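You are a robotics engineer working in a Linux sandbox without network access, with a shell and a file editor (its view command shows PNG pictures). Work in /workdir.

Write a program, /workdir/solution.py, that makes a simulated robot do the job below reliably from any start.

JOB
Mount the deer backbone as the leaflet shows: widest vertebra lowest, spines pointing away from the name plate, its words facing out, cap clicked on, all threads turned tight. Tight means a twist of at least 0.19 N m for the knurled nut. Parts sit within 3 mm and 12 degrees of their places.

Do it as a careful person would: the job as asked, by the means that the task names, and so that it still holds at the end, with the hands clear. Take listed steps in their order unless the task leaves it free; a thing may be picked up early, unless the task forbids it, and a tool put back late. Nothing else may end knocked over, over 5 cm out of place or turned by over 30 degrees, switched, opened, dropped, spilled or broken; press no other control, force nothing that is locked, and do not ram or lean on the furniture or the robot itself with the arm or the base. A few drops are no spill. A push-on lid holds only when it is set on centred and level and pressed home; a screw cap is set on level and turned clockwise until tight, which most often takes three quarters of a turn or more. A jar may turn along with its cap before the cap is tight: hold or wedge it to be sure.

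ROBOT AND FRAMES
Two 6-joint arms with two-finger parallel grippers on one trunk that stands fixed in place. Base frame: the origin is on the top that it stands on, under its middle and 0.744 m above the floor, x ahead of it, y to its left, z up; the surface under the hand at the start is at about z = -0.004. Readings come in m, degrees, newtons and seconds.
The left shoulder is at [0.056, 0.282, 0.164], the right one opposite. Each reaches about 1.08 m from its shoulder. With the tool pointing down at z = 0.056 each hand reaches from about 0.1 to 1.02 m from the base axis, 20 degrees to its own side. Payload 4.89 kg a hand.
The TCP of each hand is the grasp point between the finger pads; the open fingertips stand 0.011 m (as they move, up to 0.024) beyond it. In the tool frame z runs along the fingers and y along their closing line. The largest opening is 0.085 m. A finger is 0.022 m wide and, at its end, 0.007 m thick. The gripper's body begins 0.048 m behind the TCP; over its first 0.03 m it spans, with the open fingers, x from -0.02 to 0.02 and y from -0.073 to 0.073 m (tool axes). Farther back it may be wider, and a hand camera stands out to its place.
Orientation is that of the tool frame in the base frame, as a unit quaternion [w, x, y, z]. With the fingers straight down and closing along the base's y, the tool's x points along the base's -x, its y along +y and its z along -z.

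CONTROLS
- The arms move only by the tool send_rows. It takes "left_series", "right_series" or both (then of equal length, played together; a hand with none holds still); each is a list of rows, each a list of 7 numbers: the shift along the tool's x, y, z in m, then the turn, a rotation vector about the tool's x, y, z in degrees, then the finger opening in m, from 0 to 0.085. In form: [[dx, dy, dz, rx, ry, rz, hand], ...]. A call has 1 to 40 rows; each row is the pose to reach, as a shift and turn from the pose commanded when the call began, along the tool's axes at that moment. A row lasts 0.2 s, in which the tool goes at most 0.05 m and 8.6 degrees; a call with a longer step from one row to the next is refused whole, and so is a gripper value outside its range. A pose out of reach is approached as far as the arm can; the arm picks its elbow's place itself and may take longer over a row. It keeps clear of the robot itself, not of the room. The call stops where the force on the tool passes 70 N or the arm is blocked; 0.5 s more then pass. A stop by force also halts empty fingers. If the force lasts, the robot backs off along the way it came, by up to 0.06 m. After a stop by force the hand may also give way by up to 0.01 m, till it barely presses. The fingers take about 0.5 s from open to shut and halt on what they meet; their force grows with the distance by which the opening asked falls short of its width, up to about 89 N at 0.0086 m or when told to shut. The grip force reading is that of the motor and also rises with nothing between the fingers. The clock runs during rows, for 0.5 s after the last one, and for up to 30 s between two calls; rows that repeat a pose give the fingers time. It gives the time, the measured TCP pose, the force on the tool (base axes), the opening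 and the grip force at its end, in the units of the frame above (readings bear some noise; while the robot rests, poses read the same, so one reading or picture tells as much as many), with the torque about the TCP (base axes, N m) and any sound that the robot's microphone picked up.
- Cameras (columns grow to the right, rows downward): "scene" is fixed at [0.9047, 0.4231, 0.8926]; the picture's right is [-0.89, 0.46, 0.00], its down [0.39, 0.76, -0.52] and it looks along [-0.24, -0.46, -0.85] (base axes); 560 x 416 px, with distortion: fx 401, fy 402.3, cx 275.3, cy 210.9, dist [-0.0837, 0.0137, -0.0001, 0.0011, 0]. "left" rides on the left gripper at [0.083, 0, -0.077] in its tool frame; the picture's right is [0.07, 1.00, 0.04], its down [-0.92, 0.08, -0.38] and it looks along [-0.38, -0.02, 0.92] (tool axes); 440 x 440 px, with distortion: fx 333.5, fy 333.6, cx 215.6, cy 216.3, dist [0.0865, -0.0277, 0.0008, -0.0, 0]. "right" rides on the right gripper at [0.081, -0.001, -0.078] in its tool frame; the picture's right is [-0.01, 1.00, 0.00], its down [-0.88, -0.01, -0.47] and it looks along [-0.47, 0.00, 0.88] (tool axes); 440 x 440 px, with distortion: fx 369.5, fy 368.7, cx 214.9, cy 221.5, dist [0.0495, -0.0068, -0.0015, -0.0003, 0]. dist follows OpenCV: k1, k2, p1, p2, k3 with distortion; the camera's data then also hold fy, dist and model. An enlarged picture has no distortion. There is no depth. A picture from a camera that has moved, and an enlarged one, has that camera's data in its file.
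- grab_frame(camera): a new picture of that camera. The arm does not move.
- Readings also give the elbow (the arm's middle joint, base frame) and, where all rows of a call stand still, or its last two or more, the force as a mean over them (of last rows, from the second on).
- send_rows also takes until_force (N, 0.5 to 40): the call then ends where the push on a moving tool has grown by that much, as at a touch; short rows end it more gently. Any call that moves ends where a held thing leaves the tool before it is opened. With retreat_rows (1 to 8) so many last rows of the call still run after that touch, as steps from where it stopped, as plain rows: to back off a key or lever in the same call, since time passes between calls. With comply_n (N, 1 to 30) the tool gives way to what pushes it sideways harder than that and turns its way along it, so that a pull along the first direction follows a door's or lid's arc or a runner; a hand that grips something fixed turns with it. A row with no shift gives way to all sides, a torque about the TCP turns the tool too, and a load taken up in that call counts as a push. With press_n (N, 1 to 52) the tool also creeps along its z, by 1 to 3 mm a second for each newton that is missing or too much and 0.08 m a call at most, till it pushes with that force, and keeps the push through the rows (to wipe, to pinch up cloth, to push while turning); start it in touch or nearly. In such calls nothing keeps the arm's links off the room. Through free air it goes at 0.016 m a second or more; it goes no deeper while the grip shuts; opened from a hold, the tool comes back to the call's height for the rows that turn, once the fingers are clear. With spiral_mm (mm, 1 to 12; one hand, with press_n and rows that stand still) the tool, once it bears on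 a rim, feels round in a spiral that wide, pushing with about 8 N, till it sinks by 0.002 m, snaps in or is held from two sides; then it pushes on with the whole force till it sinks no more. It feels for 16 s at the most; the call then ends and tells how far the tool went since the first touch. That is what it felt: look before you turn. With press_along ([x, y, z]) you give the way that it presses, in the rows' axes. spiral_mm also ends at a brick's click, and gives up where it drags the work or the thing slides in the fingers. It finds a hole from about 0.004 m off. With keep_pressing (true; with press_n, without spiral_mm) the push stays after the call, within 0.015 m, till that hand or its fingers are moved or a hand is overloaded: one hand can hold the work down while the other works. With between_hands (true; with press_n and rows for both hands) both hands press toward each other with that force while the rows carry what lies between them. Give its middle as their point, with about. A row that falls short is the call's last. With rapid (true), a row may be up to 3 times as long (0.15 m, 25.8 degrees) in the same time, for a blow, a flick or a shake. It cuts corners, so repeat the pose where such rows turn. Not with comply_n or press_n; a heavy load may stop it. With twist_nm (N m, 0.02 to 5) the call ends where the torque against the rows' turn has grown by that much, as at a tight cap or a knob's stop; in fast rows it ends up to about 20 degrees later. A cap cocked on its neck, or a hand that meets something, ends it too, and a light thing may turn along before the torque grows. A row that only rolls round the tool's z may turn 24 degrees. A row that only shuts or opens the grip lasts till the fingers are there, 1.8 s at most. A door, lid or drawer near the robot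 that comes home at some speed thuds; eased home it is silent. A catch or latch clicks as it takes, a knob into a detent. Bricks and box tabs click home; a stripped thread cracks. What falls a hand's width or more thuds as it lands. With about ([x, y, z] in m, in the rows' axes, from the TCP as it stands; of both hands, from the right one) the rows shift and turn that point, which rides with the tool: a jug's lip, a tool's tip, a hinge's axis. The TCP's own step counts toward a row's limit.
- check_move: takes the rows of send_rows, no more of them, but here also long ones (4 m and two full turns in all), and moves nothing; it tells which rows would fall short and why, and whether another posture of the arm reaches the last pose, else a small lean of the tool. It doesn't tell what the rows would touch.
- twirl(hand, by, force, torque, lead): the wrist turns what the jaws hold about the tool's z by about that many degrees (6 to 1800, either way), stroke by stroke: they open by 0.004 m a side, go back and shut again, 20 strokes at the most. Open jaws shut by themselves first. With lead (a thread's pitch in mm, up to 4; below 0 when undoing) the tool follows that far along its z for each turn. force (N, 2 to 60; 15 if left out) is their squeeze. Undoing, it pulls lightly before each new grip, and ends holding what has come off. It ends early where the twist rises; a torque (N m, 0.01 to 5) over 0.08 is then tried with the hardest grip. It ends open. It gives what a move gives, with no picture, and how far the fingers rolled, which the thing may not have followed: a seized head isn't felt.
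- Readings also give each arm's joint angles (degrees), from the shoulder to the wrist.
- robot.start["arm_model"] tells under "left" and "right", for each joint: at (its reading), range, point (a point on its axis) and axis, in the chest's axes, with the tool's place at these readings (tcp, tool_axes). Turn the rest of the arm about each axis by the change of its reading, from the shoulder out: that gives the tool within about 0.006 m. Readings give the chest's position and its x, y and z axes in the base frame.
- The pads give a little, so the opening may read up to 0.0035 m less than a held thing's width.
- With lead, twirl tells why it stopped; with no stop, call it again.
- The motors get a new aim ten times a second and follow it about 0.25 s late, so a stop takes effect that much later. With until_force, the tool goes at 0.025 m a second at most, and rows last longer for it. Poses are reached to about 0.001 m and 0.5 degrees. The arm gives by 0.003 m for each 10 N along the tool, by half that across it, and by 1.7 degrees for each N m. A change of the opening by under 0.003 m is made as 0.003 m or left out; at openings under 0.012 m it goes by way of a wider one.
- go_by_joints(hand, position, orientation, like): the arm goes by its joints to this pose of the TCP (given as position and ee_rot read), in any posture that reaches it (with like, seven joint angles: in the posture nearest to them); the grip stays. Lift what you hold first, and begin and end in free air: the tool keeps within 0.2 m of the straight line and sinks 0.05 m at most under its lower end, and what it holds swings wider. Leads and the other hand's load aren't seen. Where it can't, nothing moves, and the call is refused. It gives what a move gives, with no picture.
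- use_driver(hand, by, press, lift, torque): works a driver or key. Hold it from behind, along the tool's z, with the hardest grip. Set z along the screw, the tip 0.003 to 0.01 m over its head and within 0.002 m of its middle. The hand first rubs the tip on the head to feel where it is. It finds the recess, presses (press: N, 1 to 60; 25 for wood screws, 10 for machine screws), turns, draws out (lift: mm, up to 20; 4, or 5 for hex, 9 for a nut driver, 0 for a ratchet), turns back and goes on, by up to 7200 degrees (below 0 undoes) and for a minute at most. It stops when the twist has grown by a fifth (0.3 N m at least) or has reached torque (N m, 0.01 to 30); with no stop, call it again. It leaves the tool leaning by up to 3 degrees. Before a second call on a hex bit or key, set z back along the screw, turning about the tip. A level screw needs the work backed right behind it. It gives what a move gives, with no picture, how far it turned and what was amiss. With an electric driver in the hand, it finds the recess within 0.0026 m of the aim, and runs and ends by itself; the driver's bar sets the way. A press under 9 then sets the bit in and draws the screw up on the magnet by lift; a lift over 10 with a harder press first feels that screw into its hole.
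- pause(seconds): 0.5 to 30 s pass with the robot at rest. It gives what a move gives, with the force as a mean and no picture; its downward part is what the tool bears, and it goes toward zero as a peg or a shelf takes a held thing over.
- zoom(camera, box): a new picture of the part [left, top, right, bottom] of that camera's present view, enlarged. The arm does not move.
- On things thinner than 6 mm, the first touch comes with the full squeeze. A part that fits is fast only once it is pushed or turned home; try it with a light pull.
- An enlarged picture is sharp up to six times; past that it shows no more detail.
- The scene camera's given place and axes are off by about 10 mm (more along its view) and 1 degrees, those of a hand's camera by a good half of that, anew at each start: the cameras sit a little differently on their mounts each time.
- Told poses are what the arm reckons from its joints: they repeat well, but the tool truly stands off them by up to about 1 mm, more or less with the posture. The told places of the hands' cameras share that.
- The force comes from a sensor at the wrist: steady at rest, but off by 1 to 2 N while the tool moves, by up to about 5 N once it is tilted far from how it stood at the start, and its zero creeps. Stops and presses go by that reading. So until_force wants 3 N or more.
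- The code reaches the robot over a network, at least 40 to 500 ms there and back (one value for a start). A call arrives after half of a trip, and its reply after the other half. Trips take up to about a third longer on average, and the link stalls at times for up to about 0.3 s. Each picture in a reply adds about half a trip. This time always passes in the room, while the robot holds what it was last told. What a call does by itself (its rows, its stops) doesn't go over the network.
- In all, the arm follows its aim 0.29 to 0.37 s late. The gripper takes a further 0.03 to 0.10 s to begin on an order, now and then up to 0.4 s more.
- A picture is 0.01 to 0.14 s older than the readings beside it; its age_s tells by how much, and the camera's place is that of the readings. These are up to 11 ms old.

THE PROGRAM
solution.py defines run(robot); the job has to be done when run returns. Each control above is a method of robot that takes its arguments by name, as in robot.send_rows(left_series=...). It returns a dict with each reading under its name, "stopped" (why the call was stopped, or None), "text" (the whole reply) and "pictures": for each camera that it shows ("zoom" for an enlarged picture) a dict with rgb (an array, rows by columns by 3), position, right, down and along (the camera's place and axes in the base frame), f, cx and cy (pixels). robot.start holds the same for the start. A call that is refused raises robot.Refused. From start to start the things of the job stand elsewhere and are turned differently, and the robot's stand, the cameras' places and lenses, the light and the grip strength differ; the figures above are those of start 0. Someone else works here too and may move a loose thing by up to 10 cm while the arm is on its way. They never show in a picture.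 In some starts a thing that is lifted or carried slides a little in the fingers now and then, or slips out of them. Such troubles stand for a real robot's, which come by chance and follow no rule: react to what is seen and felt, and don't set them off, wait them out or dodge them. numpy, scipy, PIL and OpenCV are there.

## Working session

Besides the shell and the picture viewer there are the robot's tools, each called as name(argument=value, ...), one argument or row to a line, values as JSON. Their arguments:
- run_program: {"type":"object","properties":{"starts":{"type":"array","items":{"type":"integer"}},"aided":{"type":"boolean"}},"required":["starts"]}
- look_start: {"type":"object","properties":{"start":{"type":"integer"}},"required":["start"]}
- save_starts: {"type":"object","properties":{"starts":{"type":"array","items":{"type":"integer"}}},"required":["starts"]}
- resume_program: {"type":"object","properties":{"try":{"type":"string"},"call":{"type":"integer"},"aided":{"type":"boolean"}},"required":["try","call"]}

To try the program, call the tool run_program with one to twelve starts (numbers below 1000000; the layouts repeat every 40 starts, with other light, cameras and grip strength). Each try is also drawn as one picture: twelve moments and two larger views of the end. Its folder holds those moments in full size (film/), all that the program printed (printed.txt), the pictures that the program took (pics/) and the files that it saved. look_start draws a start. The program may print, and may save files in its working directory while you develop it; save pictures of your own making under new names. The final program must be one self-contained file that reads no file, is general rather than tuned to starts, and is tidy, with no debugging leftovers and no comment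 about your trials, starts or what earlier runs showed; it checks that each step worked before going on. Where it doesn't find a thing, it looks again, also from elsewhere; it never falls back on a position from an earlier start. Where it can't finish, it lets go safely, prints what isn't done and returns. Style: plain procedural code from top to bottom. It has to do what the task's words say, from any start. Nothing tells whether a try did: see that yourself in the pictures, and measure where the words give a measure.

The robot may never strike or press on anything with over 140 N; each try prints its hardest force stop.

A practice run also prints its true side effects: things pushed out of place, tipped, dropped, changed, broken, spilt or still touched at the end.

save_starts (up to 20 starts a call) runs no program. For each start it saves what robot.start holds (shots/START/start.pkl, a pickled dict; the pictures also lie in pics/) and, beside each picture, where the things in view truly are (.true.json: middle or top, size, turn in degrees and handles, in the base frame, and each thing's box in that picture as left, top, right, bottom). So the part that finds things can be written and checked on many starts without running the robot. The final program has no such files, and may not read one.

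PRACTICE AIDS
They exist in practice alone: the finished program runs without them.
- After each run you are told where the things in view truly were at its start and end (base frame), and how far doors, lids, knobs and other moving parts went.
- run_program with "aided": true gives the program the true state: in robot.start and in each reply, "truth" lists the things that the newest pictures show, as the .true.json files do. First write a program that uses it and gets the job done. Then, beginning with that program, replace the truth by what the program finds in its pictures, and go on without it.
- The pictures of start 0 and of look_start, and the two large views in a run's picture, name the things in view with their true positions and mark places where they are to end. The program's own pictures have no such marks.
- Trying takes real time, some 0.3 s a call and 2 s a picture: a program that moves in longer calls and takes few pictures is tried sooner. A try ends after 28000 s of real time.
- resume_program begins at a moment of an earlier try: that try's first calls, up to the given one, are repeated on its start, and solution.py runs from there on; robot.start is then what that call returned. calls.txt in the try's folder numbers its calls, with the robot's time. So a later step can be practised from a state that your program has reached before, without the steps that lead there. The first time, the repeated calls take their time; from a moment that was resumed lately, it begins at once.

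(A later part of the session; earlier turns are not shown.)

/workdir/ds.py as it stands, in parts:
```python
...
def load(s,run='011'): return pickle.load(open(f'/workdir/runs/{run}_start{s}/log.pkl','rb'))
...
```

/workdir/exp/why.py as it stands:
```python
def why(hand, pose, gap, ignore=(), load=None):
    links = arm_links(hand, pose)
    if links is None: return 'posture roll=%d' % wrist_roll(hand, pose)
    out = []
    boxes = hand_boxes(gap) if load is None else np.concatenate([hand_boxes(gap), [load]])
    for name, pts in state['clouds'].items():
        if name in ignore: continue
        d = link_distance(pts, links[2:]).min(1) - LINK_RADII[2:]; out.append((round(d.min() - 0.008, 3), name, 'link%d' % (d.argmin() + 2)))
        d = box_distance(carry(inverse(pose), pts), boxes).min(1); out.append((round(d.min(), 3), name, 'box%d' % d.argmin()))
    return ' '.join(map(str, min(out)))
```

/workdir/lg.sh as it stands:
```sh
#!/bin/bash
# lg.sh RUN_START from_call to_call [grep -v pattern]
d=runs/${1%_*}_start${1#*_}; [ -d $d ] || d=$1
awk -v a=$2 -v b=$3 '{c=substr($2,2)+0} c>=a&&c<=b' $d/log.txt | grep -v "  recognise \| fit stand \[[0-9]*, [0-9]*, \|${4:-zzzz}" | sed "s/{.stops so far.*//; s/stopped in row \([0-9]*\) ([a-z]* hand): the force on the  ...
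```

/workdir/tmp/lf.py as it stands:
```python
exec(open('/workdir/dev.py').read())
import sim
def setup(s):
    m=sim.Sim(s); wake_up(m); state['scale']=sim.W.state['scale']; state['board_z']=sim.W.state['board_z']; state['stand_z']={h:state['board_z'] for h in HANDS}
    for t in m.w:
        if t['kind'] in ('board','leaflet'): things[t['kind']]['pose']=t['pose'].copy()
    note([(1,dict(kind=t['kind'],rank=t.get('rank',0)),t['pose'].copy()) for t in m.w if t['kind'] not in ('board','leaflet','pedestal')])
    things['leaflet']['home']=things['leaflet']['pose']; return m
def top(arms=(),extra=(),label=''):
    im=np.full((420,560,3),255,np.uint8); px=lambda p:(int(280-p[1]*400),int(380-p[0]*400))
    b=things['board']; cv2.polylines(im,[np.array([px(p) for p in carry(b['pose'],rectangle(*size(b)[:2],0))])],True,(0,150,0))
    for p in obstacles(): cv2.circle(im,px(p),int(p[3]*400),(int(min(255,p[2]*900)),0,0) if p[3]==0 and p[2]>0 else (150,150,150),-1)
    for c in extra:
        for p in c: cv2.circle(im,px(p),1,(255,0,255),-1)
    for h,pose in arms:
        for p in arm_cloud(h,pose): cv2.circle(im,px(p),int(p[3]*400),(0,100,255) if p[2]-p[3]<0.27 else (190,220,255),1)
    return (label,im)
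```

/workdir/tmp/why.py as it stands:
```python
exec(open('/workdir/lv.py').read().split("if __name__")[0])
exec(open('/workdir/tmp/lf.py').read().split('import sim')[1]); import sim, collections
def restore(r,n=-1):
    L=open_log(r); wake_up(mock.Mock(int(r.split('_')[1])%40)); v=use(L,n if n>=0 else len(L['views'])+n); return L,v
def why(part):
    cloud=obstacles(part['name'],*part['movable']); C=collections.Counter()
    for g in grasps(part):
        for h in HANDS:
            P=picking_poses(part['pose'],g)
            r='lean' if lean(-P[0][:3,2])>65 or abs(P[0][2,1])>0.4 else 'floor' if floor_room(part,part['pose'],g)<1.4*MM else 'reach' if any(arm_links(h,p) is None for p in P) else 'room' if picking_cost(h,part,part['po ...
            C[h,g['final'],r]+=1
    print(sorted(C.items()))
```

```bash
cd /workdir; cat > tmp/yz.py <<'E'
import pickle,sys,numpy as np
for s in sys.argv[1:]:
    L=pickle.load(open(f'runs/{s}/log.pkl','rb'))
    print(s)
    last=None
    for v in L['views']:
        T={t['name']:t for t in v['truth'] or []}
        st=[t for n,t in T.items() if 'stand' in n]
        if not st: continue
        st=st[0]
        vs=sorted([t for n,t in T.items() if 'vertebra' in n and np.hypot(*(np.array(t['centre'][:2])-st['centre'][:2]))<0.03],key=lambda t:t['centre'][2])
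        if len(vs)<6: continue
        row=(st['centre'][:2],st['yaw'],[round((t['yaw']-st['yaw']+180)%360-180) for t in vs])
        if row!=last: print(' ',v['n'],round(v['t']),v['tag'],*row)
        last=row
E
python tmp/yz.py 018_start14 018_start8 018_start50 018_start11 | cut -c1-160
```

```text
018_start14
018_start8
018_start50
018_start11
```

```bash
cd /workdir; python - <<'E'
import pickle
L=pickle.load(open('runs/018_start11/log.pkl','rb'))
print([t['name'] for t in L['views'][-1]['truth']])
E
```

```text
['slate specimen stand', 'loin vertebra', 'cork disc', 'loin vertebra', 'cork disc', 'loin vertebra', 'cork disc', 'loin vertebra', 'cork disc', 'loin vertebra', 'cork disc', 'loin vertebra', 'name plate', 'knurled nut', 'acorn cap']
```

```bash
cd /workdir; python - <<'E'
import pickle
L=pickle.load(open('runs/018_start11/log.pkl','rb'))
for t in L['views'][-1]['truth'][:3]: print(t)
E
sed -i "s/T={t\['name'\]:t for t in v\['truth'\] or \[\]}/T={t['name']+str(i):t for i,t in enumerate(v['truth'] or [])}/" tmp/yz.py;  python tmp/yz.py 018_start14 018_start8 018_start50 018_start11 | cut -c1-160
```

```text
{'name': 'slate specimen stand', 'centre': [0.549, -0.046, 0.123], 'size': [0.14, 0.102, 0.239], 'yaw': 14.0, 'tilt': 0, 'foot_top_z': [0.004, 0.243]}
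{'name': 'loin vertebra', 'centre': [0.546, -0.033, 0.048], 'size': [0.12, 0.052, 0.028], 'yaw': 10.0, 'tilt': 0, 'foot_top_z': [0.034, 0.062]}
{'name': 'cork disc', 'centre': [0.549, -0.046, 0.097], 'size': [0.023, 0.023, 0.006], 'yaw': 158.0, 'tilt': 0, 'foot_top_z': [0.094, 0.1]}
018_start14
  158 854 line_up/measure_hold [0.263, -0.025] -75.0 [0, 0, 0, 1, 1, 1]
  161 869 thread/measure_hold [0.263, -0.025] -75.0 [0, 0, 0, 1, 1, 0]
  173 1102 tighten_nut/measure_nut [0.26, -0.023] -75.0 [0, 0, 0, 1, 1, -1]
  185 1198 hover_over_rod/measure_stand [0.261, -0.023] -75.0 [0, 0, 0, 1, 1, -1]
  188 1232 hover_over_rod/measure_stand [0.261, -0.024] -75.0 [0, 0, 0, 1, 1, -1]
  191 1276 try_mounting/look_closely [0.256, -0.022] -75.0 [0, 1, 0, 2, 1, -1]
  197 1319 thread/measure_hold [0.256, -0.022] -75.0 [0, 0, 0, 1, 1, -1]
018_start8
  166 889 line_up/measure_hold [0.279, 0.072] 60.0 [0, -1, 0, -1, 0, 0]
  182 1145 tighten_nut/measure_nut [0.28, 0.072] 57.0 [0, -1, 0, -1, 0, -1]
  207 1488 try_mounting/is_seated [0.28, 0.071] 57.0 [0, -1, 0, -1, 0, -1]
018_start50
  198 1082 line_up/measure_hold [0.568, -0.116] 13.0 [0, -2, 0, 0, 1, 0]
  205 1118 thread/measure_hold [0.568, -0.116] 13.0 [0, -2, 0, 0, 1, -1]
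  206 1121 thread/measure_hold [0.568, -0.116] 13.0 [0, -2, 0, 0, 1, 1]
  224 1361 tighten_nut/measure_nut [0.568, -0.116] 12.0 [0, -2, 0, 0, 0, 0]
  239 1474 pick_up/measure_hold [0.569, -0.115] 12.0 [-1, -2, 0, 0, 0, -1]
  240 1486 line_up/measure_hold [0.569, -0.115] 12.0 [-1, -3, -1, 0, 0, -1]
  243 1497 thread/measure_hold [0.569, -0.114] 11.0 [0, -2, 0, 0, 0, 0]
018_start11
  164 868 line_up/measure_hold [0.548, -0.047] 94.0 [0, 2, 1, -1, -1, -1]
  167 887 thread/measure_hold [0.548, -0.047] 94.0 [0, 2, 1, -1, -1, 0]
  179 1144 hover_over_rod/search [0.549, -0.046] 25.0 [-5, -4, -5, -7, -10, -12]
  183 1215 tighten_nut/measure_nut [0.548, -0.045] 14.0 [-4, -3, -4, -7, -9, -11]
  192 1273 try_mounting/is_seated [0.549, -0.046] 14.0 [-4, -3, -4, -7, -9, -11]
  203 1340 thread/measure_hold [0.549, -0.046] 14.0 [-4, -3, -4, -6, -9, -11]
```

```bash
cd /workdir; ls -t exp | head; cat build.sh; cat $(ls -t exp/*.py | grep -v dbg | head -1) | head -40; cat src/g_survey.py
```

```text
dbg.py
e17.py
_resume.py
e10.py
e9.py
e8.py
e6.py
why.py
aid.py
e7.py
#!/bin/bash
# build.sh            -> clean solution;  build.sh dbg [exp.py] -> with the development log
cd /workdir; if [ "$1" = dbg ]; then cat src/*.py $2 exp/dbg.py > solution.py; else cat src/*.py > solution.py; fi; python -m py_compile solution.py && wc -l solution.py


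def run(robot):
    global insert
    wake_up(robot)
    try:
        survey()
        real = insert
        def insert(hand, part, *a):
            part['tried'] = True
            raise Trouble('TEST picked ' + part['name'])
        for name in ('nut', 'cap'):
            try: persist(lambda: try_mounting(things[name]), lambda: things[name].get('tried'), 4)
            except Trouble as e: print('Giving up', e)
        insert = real
        part = things['name plate']
        persist(lambda: try_mounting(part), lambda: part['mounted'], 5)
    except Trouble as trouble:
        print('Giving up:', trouble)
# ---------------------------------------------------------------- getting to know the place

STACK = [name for number in range(1, 7) for name in (f'vertebra {number}', f'cork disc {number}')][:-1] + ['nut']
PARTS = STACK + ['cap', 'name plate']


def wake_up(robot):
    start = robot.start
    state.clear()
    state.update(robot=robot, read={key: value for key, value in start.items() if key.startswith(HANDS)},
                 board_z=0.005, scale=1.0, load=dict.fromkeys(HANDS), lens={}, mount={}, correction={}, stand_z={}, heard='')
    state['shoulder'] = {hand: np.add(start['chest position'], start['arm_model'][hand]['point'][0]) for hand in HANDS}
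    state['aim'] = {hand: tool(hand) for hand in HANDS}
    state['gap'] = dict.fromkeys(HANDS, WIDE_OPEN)
    for hand in HANDS:
        state['lens'][hand] = start['pictures'].get(hand) or call('grab_frame', camera=hand)['pictures'][hand]
        state['mount'][hand] = inverse(tool(hand)) @ told_camera(state['lens'][hand])
        state['correction'][hand] = np.eye(4)
    things.clear()
    for name in PARTS + ['stand', 'holder', 'board', 'leaflet']:
        add_thing(name)


def add_thing(name):
    word = name.split()[0]
    things[name] = {'name': name, 'kind': {'vertebra': 'bone', 'cork': 'disc', 'name': 'plate'}.get(word, word),
                    'rank': len(things) // 2, 'pose': None, 'mounted': False, 'failed': [], 'movable': ['leaflet']}
    return things[name]


def lose(thing, last=None):
    """Forget where a thing is, but for its last pose, which tells where to look first."""
    if last is not None or thing['pose'] is not None:
        thing['last'] = thing['pose'] if last is None else last
    for other in things.values():
        if other is thing or other['mounted'] and thing['kind'] == 'stand':
            other['pose'] = None


def note(found):
    """Give the places of what was recognised to the things that fit, unless something else is known to be there."""
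    news, found = False, [entry for entry in found if entry[0] > RECOGNISED[entry[1]['kind']]]
    for _, model, pose in sorted(found, key=lambda entry: 0.15 * (entry[1]['kind'] in ROUND) - entry[0]):
        kind, point = model['kind'], centre(model, pose)
        there = {other['kind'] for other in placed('leaflet') if not other['mounted']
                 and cloud_distance(cloud_of(other, other['pose'])[:, [0, 1, 3, 3]], balls([point * [1, 1, 0]], 0)) < 0.009}
        fitting = [thing for thing in things.values() if thing['kind'] == kind and not thing['mounted']
                   and (thing['rank'] == model['rank'] if kind == 'bone' else thing['pose'] is None)]
        if fitting and there <= {'stand', 'pedestal', {'plate': 'holder', 'holder': 'plate'}.get(kind)}:
            put(fitting[0], pose)
            news = True
            if kind == 'disc' and 'pedestal' not in there:
                add_thing(f'pedestal {len(things)}')['pose'] = upright(pose[:3, 3])
    return news


def put(thing, pose):
    """Note a thing's pose. The stand takes along what is on it; a round thing that leans is rolled till its x is level."""
    if thing['kind'] == 'stand':
        for part, place in riders(pose):
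            part['pose'] = place
    elif thing['kind'] in ROUND and 1 < lean(pose[:3, 2]) < 179:
        level = unit(cross(EZ, pose[:3, 2]))
        pose = frame(np.column_stack([level, cross(pose[:3, 2], level), pose[:3, 2]]), pose[:3, 3])
    thing['pose'] = pose


def riders(stand_pose):
    """The mounted parts, with their poses."""
    return [(part, stand_pose @ seat(part)) for part in things.values() if part['mounted']]


def seat(part):
    """Where a part belongs, in the stand's frame."""
    if part['kind'] == 'plate':
        return shift(0, SLOT_Y * state['scale'], SLOT_FLOOR * state['scale'])
    if part['kind'] == 'cap':
        return shift(z=(ROD_TOP - CAP_LOOSE) * state['scale'])
    return shift(z=COLLAR_TOP * state['scale'] + sum(size(things[name])[2] for name in STACK[:STACK.index(part['name'])]))


def rod_tip():
    return carry(things['stand']['pose'], [0, 0, ROD_TOP * state['scale']])


def overview():
    """Find the board and the leaflet from high above, with the upper arms drawn back."""
    views = []
    for swerve in (15, -15, 45):
        for hand in HANDS:
            swing = SIDE[hand] * heading(wrist_axes(hand, tool(hand)[:3, 3], -EZ)[0])
            place = waiting_pose(hand, swing, 0.4)[:3, 3] + 0.07 * EX
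            slide(hand, hand_down(place, SIDE[hand] * (90 - swerve)))
            views.append(take(hand))
        things['board']['pose'] = find_board(views)
        if things['board']['pose'] is not None:
            things['leaflet']['pose'] = find_leaflet(views)
        if things['leaflet']['pose'] is not None:
            return views
    raise Trouble('the board and the leaflet were not both found')


def scan(view, point, wanted):
    """Enlarge what strikes the eye in this view near the point, and note what it turns out to be."""
    stand, bearers = things['stand'], [{'plate': 'holder', 'disc': 'pedestal'}.get(thing['kind']) for thing in wanted]
    tried, fruitless = [], 0
    while fruitless < 6 and any(thing['pose'] is None for thing in wanted):
        pixels = spots(view, unexplained(view, [thing['name'] for thing in placed() if thing['kind'] in bearers]))
        fresh = [spot for spot in on_level(view, pixels, state['board_z'] + 0.015)
                 if np.linalg.norm(spot - point) < 0.3 and all(np.linalg.norm(spot - other) > 0.012 for other in tried)]
        if not fresh:
            break
        kinds, radius, spot = ['bone', 'disc', 'nut', 'cap', 'plate', 'holder'], 0.075, fresh[0]
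        if stand['pose'] is None:
            kinds, radius, spot = ['stand'], 0.11, max(fresh[:30], key=lambda spot: matches(
                stand, resting_poses(stand, view, project(view, spot)), view, 0.03, 2 * MM)[0][0])
        close = take(view['hand'], spot, radius)
        fruitless += not note(recognise(kinds, close, project(close, spot)))
        tried.append(spot)


def lookouts(wanted):
    """Where to look for these things: point, distance, slants and azimuths of the camera.

    The name plate stands on its edge, so it is known only from the side of its words.
    """
    board, plate, holder = things['board']['pose'], things['name plate'], things['holder']
    thirds = sorted((carry(board, [x, 0, 0]) for x in (0, -0.28, 0.28)), key=lambda point: -point[1])
    lasts = [np.r_[thing['last'][:2, 3], state['board_z']] for thing in wanted if 'last' in thing]
    swerves = np.arange(-30, 31, 15)
    if wanted[-1] is plate and 'last' in plate:
        yield lasts[-1], 0.38, (28, 20), heading(-plate['last'][:3, 1]) + swerves
    for point in lasts + (thirds[1:2] if things['stand']['pose'] is None else []) + thirds:
        yield point, 0.48, (0, 15, 30), range(0, 360, 20)
    for side in (-90, 90):
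        if plate['pose'] is None and holder['pose'] is not None:
            yield centre(holder), 0.38, (28, 20), heading(holder['pose'][:3, 0]) + side + swerves
    for point, azimuth in itertools.product(lasts + thirds, (180, 90, 270, 0)):
        yield point, 0.42, (28, 18), azimuth + swerves


def search(*names):
    """Look for these things, from ever new places, till all are found. Gives the views."""
    wanted, views = [things[name] for name in names], []
    for point, distance, slants, azimuths in lookouts(wanted):
        if all(thing['pose'] is not None for thing in wanted):
            break
        for hand in sorted(HANDS, key=lambda hand: hand not in state['stand_z']):
            state['gap'][hand] = WIDE_OPEN
            view = look(hand, point, None, distance, slants, azimuths)
            if view:
                views.append(view)
                scan(view, point, wanted)
                break
    missing = [thing['name'] for thing in wanted if thing['pose'] is None]
    if missing:
        raise Trouble('not found: ' + ', '.join(missing))
    return views


def calibrate(hand):
    """Look at the stand from all round. That tells where the hand's camera truly sits and, the first time, the scale."""
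    stand, first = things['stand'], not state['stand_z']
    tip, foot, before = rod_tip(), stand['pose'][:3, 3] + 0.02 * EZ, (state['correction'][hand], state['scale'])

    def adjust(views, reach):
        pose, support = fit(stand, stand['pose'], views, (0.01, 0.01, 0.01, 0, 0, 2), reach, riders(stand['pose']), [hand], 0.02 * first)
        put(stand, pose)
        return np.median(support)

    state['gap'][hand] = WIDE_OPEN
    wide, close, support = [], [], 0.0
    for roll, tilts in ((-125, (0, -18, 18)), (-35, (-20, 20, 0)), (55, (0, 18, -18)), (145, (20, -20, 0))):
        azimuth = heading(rolled_pose(hand, tip + 0.05 * EZ, -EZ, roll)[:3, 0])
        if travel(hand, [viewpoint(hand, tip, 0.16, 21 - 0.6 * tilt, azimuth + swerve, tilt)
                         for tilt in tilts for swerve in (0, -20, 20, -40, 40)], 0.015):
            wide += [take(hand), take(hand, foot, 0.09)]
            close.append(take(hand, tip - 0.015 * EZ, 0.03))
    if len(close) >= 3:
        adjust(wide, 0.02)
        adjust(wide, 0.004)
        for azimuth in (60, 180, 300):
            close += filter(None, [look(hand, foot, 0.1, 0.3, (35, 25), range(azimuth - 45, azimuth + 46, 15))])
        adjust(wide + close, 0.006)
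        support = adjust(wide + close, 0.0)
    if support < SEEN:
        state['correction'][hand], state['scale'] = before
        lose(stand)
        raise Trouble('the stand could not be measured')
    state['stand_z'][hand] = stand['pose'][2, 3]
    if first:
        state['board_z'] = things['board']['pose'][2, 3] = stand['pose'][2, 3]


def survey():
    """Find everything. The discs next to the stand are to be used first, while the stack is still low."""
    views = overview()
    for hand in HANDS * 2:
        try:
            views += search('stand')
            calibrate(hand)
            break
        except Trouble as trouble:
            print('Trying again:', trouble)
    else:
        raise Trouble('the stand could not be measured')
    things['board']['pose'] = refit_board(views, 0.02)
    views = [view for view in views + search(*PARTS) if view['hand'] == hand]
    things['board']['pose'] = refit_board(views, 0.01)
    pose = find_leaflet(views, things['leaflet']['pose'])
    things['leaflet']['pose'] = things['leaflet']['home'] = things['leaflet']['pose'] if pose is None else pose
    discs = [thing for thing in placed() if thing['kind'] == 'disc']
    for disc, pose in zip(discs, sorted((disc['pose'] for disc in discs), key=lambda pose: apart(pose, things['stand']['pose'])[0])):
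        disc['pose'] = pose
    state['surveyed'] = True


def refit_board(views, reach):
    board = things['board']
    pose, support = fit(board, board['pose'], [green_patch(view) for view in views], (reach, reach, 0, 0, 0, 100 * reach), reach)
    return pose if support.max() > SEEN else board['pose']
```

```bash
cd /workdir; grep "TROUBLE\|  try_mounting [a-z]\|c[0-9]* *try_mounting [a-z]\|move_leaflet" runs/018_start8/log.txt | grep -v "= \|      TROUBLE" | cut -c1-120 | uniq -f2; ls runs/018_start8/*.pkl; cat tmp/t3.py tmp/nw.py | head -70
```

```text
  191.2 c72  try_mounting vertebra 1
  255.2 c95  try_mounting cork disc 1
  310.6 c123 try_mounting vertebra 2
  366.3 c152 try_mounting cork disc 2
  414.1 c177 try_mounting vertebra 3
  521.3 c230 try_mounting cork disc 3
  580.0 c260 try_mounting vertebra 4
  580.0 c260   move_leaflet <388.4 -282.5 -3.1 y116.0 l0.0>
  617.1 c272 try_mounting vertebra 4
  680.2 c298 try_mounting cork disc 4
  738.7 c328 try_mounting vertebra 5
  797.6 c357 try_mounting cork disc 5
  850.2 c382 try_mounting vertebra 6
  916.4 c412 try_mounting nut
 1145.4 c504 try_mounting cap
 1195.6 c513     TROUBLE there is no free way for the arm
 1201.1 c515   TROUBLE there is no free way for the arm
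 1201.1 c515 try_mounting cap
 1218.9 c521     TROUBLE there is no room for the fingers round the cap
 1223.3 c523   TROUBLE there is no room for the fingers round the cap
 1223.3 c523 try_mounting cap
 1288.6 c530     TROUBLE there is no free way for the arm
 1296.0 c532   TROUBLE there is no free way for the arm
 1296.0 c532 try_mounting cap
 1329.0 c537     TROUBLE there is no free way for the arm
 1335.5 c539   TROUBLE there is no free way for the arm
 1335.5 c539 try_mounting cap
 1362.4 c549     TROUBLE the cap has moved
 1366.5 c551   TROUBLE the cap has moved
 1366.5 c551 try_mounting cap
 1397.0 c554     TROUBLE the cap is not where it was
 1397.0 c554   TROUBLE the cap is not where it was
 1397.0 c554 try_mounting cap
 1517.1 c607 try_mounting name plate
 1584.4 c639 move_leaflet <311.5 -236.9 -3.1 y116.0 l0.0>
runs/018_start8/log.pkl
runs/018_start8/noway513.pkl
runs/018_start8/noway521.pkl
runs/018_start8/noway530.pkl
runs/018_start8/noway537.pkl
exec(open('/workdir/tmp/nw.py').read())
hand,goal,onward,cloud,*_=load_nw(sys.argv[1]); o=OTHER[hand]; ld=state['load'][hand]
print(hand,br(tool(hand)),'roll %.0f'%wrist_roll(hand,tool(hand)),'->',br(goal),'roll %.0f'%wrist_roll(hand,goal),blame(hand,goal,ld),'other',br(tool(o)))
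print('places',[(round(r,3),br(p)) for r,p in waiting_places(o,[goal,*onward],cloud)])
for way in itertools.islice(free_ways(hand,goal,obstacles()),4):
    P=list(waiting_places(o,[tool(hand),*way[::-2],*onward],cloud)); print('way',len(way),[(br(p),any(free_ways(o,p,np.vstack([obstacles(),arm_cloud(hand,tool(hand))])))) for r,p in P])
for e in exits(hand,goal,tool(hand)[2,3]): print(' in',trace(hand,[goal]+e,ld))
for r,p in waiting_places(o,[goal,*onward],cloud): print(' other',trace(o,swept(o,tool(o),p)))
exec(open('/workdir/tmp/why.py').read())
def load_nw(f):
    G,st,th=pickle.load(open(f,'rb')); state.update(st); things.clear(); things.update(th); return G
def blame(hand,pose,load=None,gap=0.06):
    if arm_links(hand,pose) is None: return 'REACH'
    o=OTHER[hand]; C={t['name']:cloud_of(t,t['pose']) for t in placed()}; C['other']=arm_cloud(o,tool(o)); C['fixed']=obstacles(*things)
    r,n=min((clearance(hand,pose,gap,c,load),n) for n,c in C.items()); return f'{n}:{r*1000:.0f}'
def trace(hand,stations,load=None):
    return ' '.join(k for k,_ in itertools.groupby(blame(hand,p,load) for a,b in itertools.pairwise(stations) for p in [a]+(between(hand,a,b,0.04,15) or [])))
def br(x): return f'<{x[0,3]*1000:.0f} {x[1,3]*1000:.0f} {x[2,3]*1000:.0f} y{heading(x[:3,0]):.0f} l{lean(x[:3,2]):.0f}>'
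```

```bash
cd /workdir; export OMP_NUM_THREADS=1; ./lg.sh 018_8 504 575 "recognise\|scan\|= look\|= search\|measure_hold" | cut -c1-150 | grep -v "u4" | head -90; cat tmp/why.py | head -40
```

```text
 1145.4 c504 fit nut [182] <279.0 71.8 214.0 y60.1 l0.0> -> <279.5 71.5 214.9 y60.1 l0.0> [0.67]
 1145.4 c504 = measure_nut 0.0009
 1145.4 c504 = tighten_nut None
 1145.4 c504 try_mounting cap
 1145.4 c504 search stand
 1148.9 c505 . l 5 <267.8 114.2 383.5 y-79.9 l158.1> g85.0/85.2 G 0.1 F [-0.3, -1.6, -0.7] Q 0.04 
 1148.9 c507 make_plan cap
 1148.9 c507 moving_plan cap {}
 1148.9 c507 = moving_plan None
 1148.9 c507 = make_plan None
 1148.9 c507 look_closely left cap 0
 1162.3 c508 . l 8 <258.2 254.1 138.1 y-119.6 l157.7> g85.0/85.2 G 0.0 F [1.6, -0.6, 0.7] Q -0.09 
 1162.3 c509 fit cap [185] <247.3 209.3 7.6 y-111.3 l73.5> -> <248.3 208.9 11.9 y-111.8 l89.5> [0.82]
 1162.3 c509 make_plan cap
 1162.3 c509 = make_plan {cost=4.4839 hand=right grasp={g} spin=60}
 1162.3 c509 = try_mounting None
 1162.3 c509 try_mounting cap
 1162.3 c509 make_plan cap
 1162.3 c509 = make_plan {cost=4.4839 hand=right grasp={g} spin=60}
 1162.3 c509 look_closely right cap -21.8842
 1181.6 c510 . l 15 <175.7 113.1 663.2 y-178.7 l179.9> g85.0/85.2 G 0.0 F [0.2, 0.0, -1.4] Q 0.0 
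 1186.6 c511 . r 18 <278.0 195.9 145.1 y160.0 l158.1> g85.0/85.2 G 0.1 F [-0.2, -0.7, 2.0] Q -0.09 
 1186.6 c512 fit cap [186] <248.3 208.8 13.0 y-111.9 l90.5> -> <247.9 208.4 13.1 y-111.7 l90.4> [0.78]
 1186.6 c512 make_plan cap
 1186.6 c512 = make_plan {cost=4.4815 hand=right grasp={g} spin=60}
 1186.6 c512 pick_up right cap {g} view186
 1195.6 c513 . r 14 <177.6 -112.7 384.0 y155.4 l180.0> g26.7/26.4 G 0.0 F [-0.7, 0.2, 1.4] Q -0.03 
 1195.6 c513 TROUBLE there is no free way for the arm
 1199.3 c514 . r 1 <177.6 -112.7 384.0 y155.4 l180.0> g26.7/26.4 G 0.0 F [-0.6, 0.2, 1.3] Q -0.03 
 1201.1 c515 . r 3 <177.1 -112.9 444.0 y155.4 l180.0> g26.7/26.4 G 0.0 F [-0.8, -0.4, 0.9] Q -0.04 
 1201.1 c515 TROUBLE there is no free way for the arm
 1201.1 c515 try_mounting cap
 1201.1 c515 make_plan cap
 1201.1 c515 = make_plan {cost=5.9815 hand=right grasp={g} spin=60}
 1201.1 c515 look_closely right cap -21.6755
 1205.5 c516 . r 3 <177.3 -113.4 383.9 y155.4 l180.0> g85.0/85.2 G 0.1 F [-1.1, -0.2, 1.8] Q -0.01 
 1212.6 c517 . r 25 <197.8 180.7 178.2 y-46.2 l161.1> g85.0/85.2 G 0.0 F [-1.7, -0.4, 1.1] Q 0.06 
 1214.8 c518 . r 5 <201.8 228.3 146.2 y-21.7 l158.1> g85.0/85.2 G 0.0 F [-1.9, 0.1, 0.7] Q 0.05 
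 1214.8 c519 fit cap [187] <247.9 208.4 13.1 y-111.7 l90.4> -> <247.3 208.6 13.2 y-111.7 l90.4> [0.78]
 1214.8 c519 make_plan cap
 1214.8 c519 = make_plan {cost=5.9814 hand=right grasp={g} spin=60}
 1214.8 c519 pick_up right cap {g} view187
 1218.9 c520 . r 3 <234.4 213.3 94.3 y-21.7 l144.7> g26.7/26.4 G 0.1 F [-2.2, 0.4, 0.6] Q 0.07 
 1218.9 c521 fit cap [187, 188] <247.3 208.6 13.2 y-111.7 l90.4> -> <247.2 208.6 12.6 y-111.7 l89.0> [0.77 0.79]
 1218.9 c521 TROUBLE there is no room for the fingers round the cap
 1221.1 c522 . r 1 <234.5 213.3 94.2 y-21.7 l144.7> g26.7/26.4 G 0.1 F [-2.1, 0.6, 0.7] Q 0.05 
 1223.3 c523 . r 4 <234.4 213.6 154.1 y-21.8 l144.8> g26.7/26.4 G 0.1 F [-1.8, 0.5, 0.2] Q 0.03 
 1223.3 c523 TROUBLE there is no room for the fingers round the cap
 1223.3 c523 try_mounting cap
 1223.3 c523 make_plan cap
 1223.3 c523 moving_plan cap {}
 1223.3 c523 = moving_plan {cost=10.0749 hand=left grasp={g} rest=<406.5 -52.4 12.8 y150.0 l90.0>}
 1223.3 c523 = make_plan {cost=10.0749 hand=left grasp={g} rest=<406.5 -52.4 12.8 y150.0 l90.0>}
 1223.3 c523 look_closely left cap 158.4093
 1247.8 c524 . r 26 <388.9 -424.3 385.2 y-123.1 l179.7> g26.7/26.4 G 0.0 F [-1.1, 0.2, 1.8] Q -0.02 
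 1252.0 c525 . l 14 <283.5 199.3 141.3 y158.5 l158.0> g85.0/85.2 G 0.1 F [0.9, 0.3, 1.0] Q 0.05 
 1252.0 c526 fit cap [189] <248.5 209.1 12.6 y-111.7 l89.0> -> <248.5 208.9 12.9 y-111.7 l90.4> [0.82]
 1252.0 c526 make_plan cap
 1252.0 c526 = make_plan {cost=7.4853 hand=right grasp={g} spin=60}
 1252.0 c526 = try_mounting None
 1252.0 c526 try_mounting cap
 1252.0 c526 make_plan cap
 1252.0 c526 = make_plan {cost=7.4853 hand=right grasp={g} spin=60}
 1252.0 c526 look_closely right cap -21.8213
 1268.6 c527 . l 13 <295.4 190.9 663.8 y158.4 l179.8> g85.0/85.2 G 0.1 F [-0.2, -0.7, -0.7] Q -0.01 
 1273.8 c528 . r 20 <279.2 225.1 144.7 y-159.8 l158.1> g85.0/85.2 G 0.1 F [-0.9, -1.0, 1.3] Q -0.1 
 1273.8 c529 fit cap [190] <248.5 208.9 12.6 y-111.8 l90.1> -> <248.0 209.0 12.6 y-111.8 l89.9> [0.76]
 1273.8 c529 make_plan cap
 1273.8 c529 = make_plan {cost=7.4850 hand=right grasp={g} spin=60}
 1273.8 c529 pick_up right cap {g} view190
 1288.6 c530 . r 24 <355.6 -562.4 386.8 y96.8 l180.0> g26.7/26.4 G 0.1 F [-0.5, 0.1, 1.3] Q -0.03 
 1288.6 c530 TROUBLE there is no free way for the arm
 1294.0 c531 . r 1 <355.8 -562.3 386.8 y96.8 l179.8> g26.7/26.4 G 0.0 F [-0.5, 0.1, 1.2] Q -0.03 
 1296.0 c532 . r 4 <355.7 -562.7 446.3 y96.8 l179.8> g26.7/26.4 G 0.0 F [-1.0, -0.2, 1.6] Q -0.03 
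 1296.0 c532 TROUBLE there is no free way for the arm
 1296.0 c532 try_mounting cap
 1296.0 c532 make_plan cap
 1296.0 c532 = make_plan {cost=8.9850 hand=right grasp={g} spin=60}
 1296.0 c532 look_closely right cap -21.7913
 1302.0 c533 . r 3 <355.6 -564.3 383.9 y96.8 l179.8> g85.0/85.2 G 0.0 F [-0.5, -0.3, 2.2] Q -0.01 
 1312.8 c534 . l 5 <176.9 112.3 663.9 y134.0 l179.7> g85.0/85.2 G 0.1 F [0.5, 0.2, -0.5] Q -0.01 
 1319.4 c535 . r 27 <280.7 196.3 143.1 y159.8 l158.1> g85.0/85.2 G 0.0 F [0.1, -1.1, 2.1] Q -0.11 
 1319.4 c536 fit cap [191] <247.7 208.1 12.6 y-111.8 l89.9> -> <248.0 208.4 12.9 y-111.8 l90.2> [0.8]
 1319.4 c536 make_plan cap
 1319.4 c536 = make_plan {cost=8.9812 hand=right grasp={g} spin=60}
 1319.4 c536 pick_up right cap {g} view191
 1329.0 c537 . r 14 <177.4 -113.3 382.8 y155.5 l179.8> g26.7/26.4 G 0.1 F [-0.6, -0.1, 1.3] Q -0.02 
 1329.0 c537 TROUBLE there is no free way for the arm
 1333.5 c538 . r 1 <177.6 -113.1 382.7 y155.5 l179.9> g26.7/26.4 G 0.0 F [-0.5, 0.0, 1.2] Q -0.02 
 1335.5 c539 . r 4 <177.4 -113.2 442.9 y155.5 l179.9> g26.7/26.4 G 0.0 F [-0.9, -0.3, 0.9] Q -0.03 
exec(open('/workdir/lv.py').read().split("if __name__")[0])
exec(open('/workdir/tmp/lf.py').read().split('import sim')[1]); import sim, collections
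def restore(r,n=-1):
    L=open_log(r); wake_up(mock.Mock(int(r.split('_')[1])%40)); v=use(L,n if n>=0 else len(L['views'])+n); return L,v
def why(part):
    cloud=obstacles(part['name'],*part['movable']); C=collections.Counter()
    for g in grasps(part):
        for h in HANDS:
            P=picking_poses(part['pose'],g)
            r='lean' if lean(-P[0][:3,2])>65 or abs(P[0][2,1])>0.4 else 'floor' if floor_room(part,part['pose'],g)<1.4*MM else 'reach' if any(arm_links(h,p) is None for p in P) else 'room' if picking_cost(h,part,part['pose'],g,cloud)>99 else 'ok'
            C[h,g['final'],r]+=1
    print(sorted(C.items()))
```

```bash
cd /workdir; export OMP_NUM_THREADS=1; for n in 513 530; do python tmp/t3.py runs/018_start8/noway$n.pkl | cut -c1-330; echo; done; for s in 102 125; do f=$(ls -t tmp/s$s/noway*.pkl | head -1); python tmp/t3.py $f | cut -c1-300|head -8; done
```

```text
right <178 -113 384 y155 l180> roll 70 -> <235 214 94 y-22 l145> roll -82 cap:20 other <176 113 663 y-179 l180>
places [(np.float64(0.048), '<177 113 664 y135 l180>')]
way 29 []
way 30 []
way 30 []
way 30 []
 in 
 in cap:20 other:-3
 in cap:20
 in cap:20 other:1 other:-34
 in cap:20 cap:25 cap:32 cap:41 cap:50 cap:60 other:44 other:10
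 in cap:20 cap:23 cap:27 vertebra 5:31 vertebra 6:32 vertebra 6:48 other:39 other:7 other:-7 other:-5 other:9
 in cap:20 cap:25 other:6 other:-5 other:-17 other:-39 other:-28 other:9
 in cap:20 cap:16 other:2 other:4 other:7 other:9 other:11 other:14
 in cap:20 cap:16 other:2 cap:24 cap:36 cap:51 other:47 other:8
 other cap:105 cap:102 cap:103 cap:92 cap:72

right <356 -562 387 y97 l180> roll 33 -> <235 214 93 y-22 l145> roll -82 other:-11 other <296 191 664 y158 l180>
places [(np.float64(0.049), '<177 113 664 y135 l180>')]
way 38 []
way 39 []
way 39 []
way 39 []
 in 
 in other:-11 other:-9 other:-6 other:-3 other:-1 other:2 other:5 other:7 other:9
 in other:-11 other:-9 other:-6 other:-4 other:-1 other:1 other:3 other:6
 in other:-11 other:-9 other:-6 other:-4 other:-1 other:2 other:4 other:6 other:9 other:0
 in other:-11 other:11 cap:33 cap:42 cap:51 cap:61 other:58 other:25
 in other:-11 other:5 other:27 vertebra 5:31 vertebra 6:31 vertebra 6:32 vertebra 6:48 cap:55 cap:62 cap:68 cap:74 cap:80
 in other:-11 other:-9 other:-6 other:-4 other:-1 other:1 other:3 other:6 cap:26 cap:33 cap:42 cap:51 cap:61 cap:71 cap:80
 in other:-11 other:-25 other:-38 other:-51 other:-49 other:-46 other:-44 other:-42 other:-39
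 in other:-11 other:-25 other:-38 other:-51 other:-22 other:10 other:45 other:56 other:26
 other cap:70 cap:71 cap:72

left <375 -80 458 y86 l172> roll 52 -> <375 -80 458 y86 l172> roll 52 cap:87 other <267 -675 664 y-155 l180>
places [(0.09, '<360 -286 664 y180 l180>'), (np.float64(0.059), '<360 -286 384 y180 l180>'), (0.09, '<389 -425 664 y155 l180>'), (0.09, '<389 -425 384 y155 l180>'), (np.float64(0.051), '<296 -191 664 y-160 l180>'), (0.09, '<356 -564 664 y130 l180>'), (0.09, '<356 -564 384 y130 l180>'), (np.float64(0
way 1 [('<360 -286 664 y180 l180>', True), ('<360 -286 384 y180 l180>', True), ('<389 -425 664 y155 l180>', True), ('<389 -425 384 y155 l180>', True), ('<296 -191 664 y-160 l180>', True), ('<356 -564 664 y130 l180>', True), ('<356 -564 384 y130 l180>', True), ('<177 -113 664 y-135 l180>', True), ('<
way 2 [('<360 -286 664 y180 l180>', True), ('<360 -286 384 y180 l180>', True), ('<389 -425 664 y155 l180>', True), ('<389 -425 384 y155 l180>', True), ('<296 -191 664 y-160 l180>', True), ('<356 -564 664 y130 l180>', True), ('<356 -564 384 y130 l180>', True), ('<177 -113 664 y-135 l180>', True), ('<
way 2 [('<360 -286 664 y180 l180>', True), ('<360 -286 384 y180 l180>', True), ('<389 -425 664 y155 l180>', True), ('<389 -425 384 y155 l180>', True), ('<296 -191 664 y-160 l180>', True), ('<356 -564 664 y130 l180>', True), ('<356 -564 384 y130 l180>', True), ('<177 -113 664 y-135 l180>', True), ('<
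way 2 [('<360 -286 664 y180 l180>', True), ('<360 -286 384 y180 l180>', True), ('<389 -425 664 y155 l180>', True), ('<389 -425 384 y155 l180>', True), ('<296 -191 664 y-160 l180>', True), ('<356 -564 664 y130 l180>', True), ('<356 -564 384 y130 l180>', True), ('<177 -113 664 y-135 l180>', True), ('<
 in 
 in cap:87
left <374 -81 458 y86 l172> roll 51 -> <375 -81 458 y86 l172> roll 51 cap:87 other <355 -564 384 y30 l180>
places [(0.09, '<360 -286 664 y180 l180>'), (np.float64(0.059), '<360 -286 384 y180 l180>'), (0.09, '<389 -425 664 y155 l180>'), (0.09, '<389 -425 384 y155 l180>'), (np.float64(0.05), '<296 -191 664 y-160 l180>'), (0.09, '<356 -564 664 y130 l180>'), (0.09, '<356 -564 384 y130 l180>'), (np.float64(0.
way 1 [('<360 -286 664 y180 l180>', True), ('<360 -286 384 y180 l180>', True), ('<389 -425 664 y155 l180>', True), ('<389 -425 384 y155 l180>', True), ('<296 -191 664 y-160 l180>', True), ('<356 -564 664 y130 l180>', True), ('<356 -564 384 y130 l180>', True), ('<177 -113 664 y-135 l180>', True), ('<
way 2 [('<360 -286 664 y180 l180>', True), ('<360 -286 384 y180 l180>', True), ('<389 -425 664 y155 l180>', True), ('<389 -425 384 y155 l180>', True), ('<296 -191 664 y-160 l180>', True), ('<356 -564 664 y130 l180>', True), ('<356 -564 384 y130 l180>', True), ('<177 -113 664 y-135 l180>', True), ('<
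way 2 [('<360 -286 664 y180 l180>', True), ('<360 -286 384 y180 l180>', True), ('<389 -425 664 y155 l180>', True), ('<389 -425 384 y155 l180>', True), ('<296 -191 664 y-160 l180>', True), ('<356 -564 664 y130 l180>', True), ('<356 -564 384 y130 l180>', True), ('<177 -113 664 y-135 l180>', True), ('<
way 2 [('<360 -286 664 y180 l180>', True), ('<360 -286 384 y180 l180>', True), ('<389 -425 664 y155 l180>', True), ('<389 -425 384 y155 l180>', True), ('<296 -191 664 y-160 l180>', True), ('<356 -564 664 y130 l180>', True), ('<356 -564 384 y130 l180>', True), ('<177 -113 664 y-135 l180>', True), ('<
 in 
 in cap:87
```

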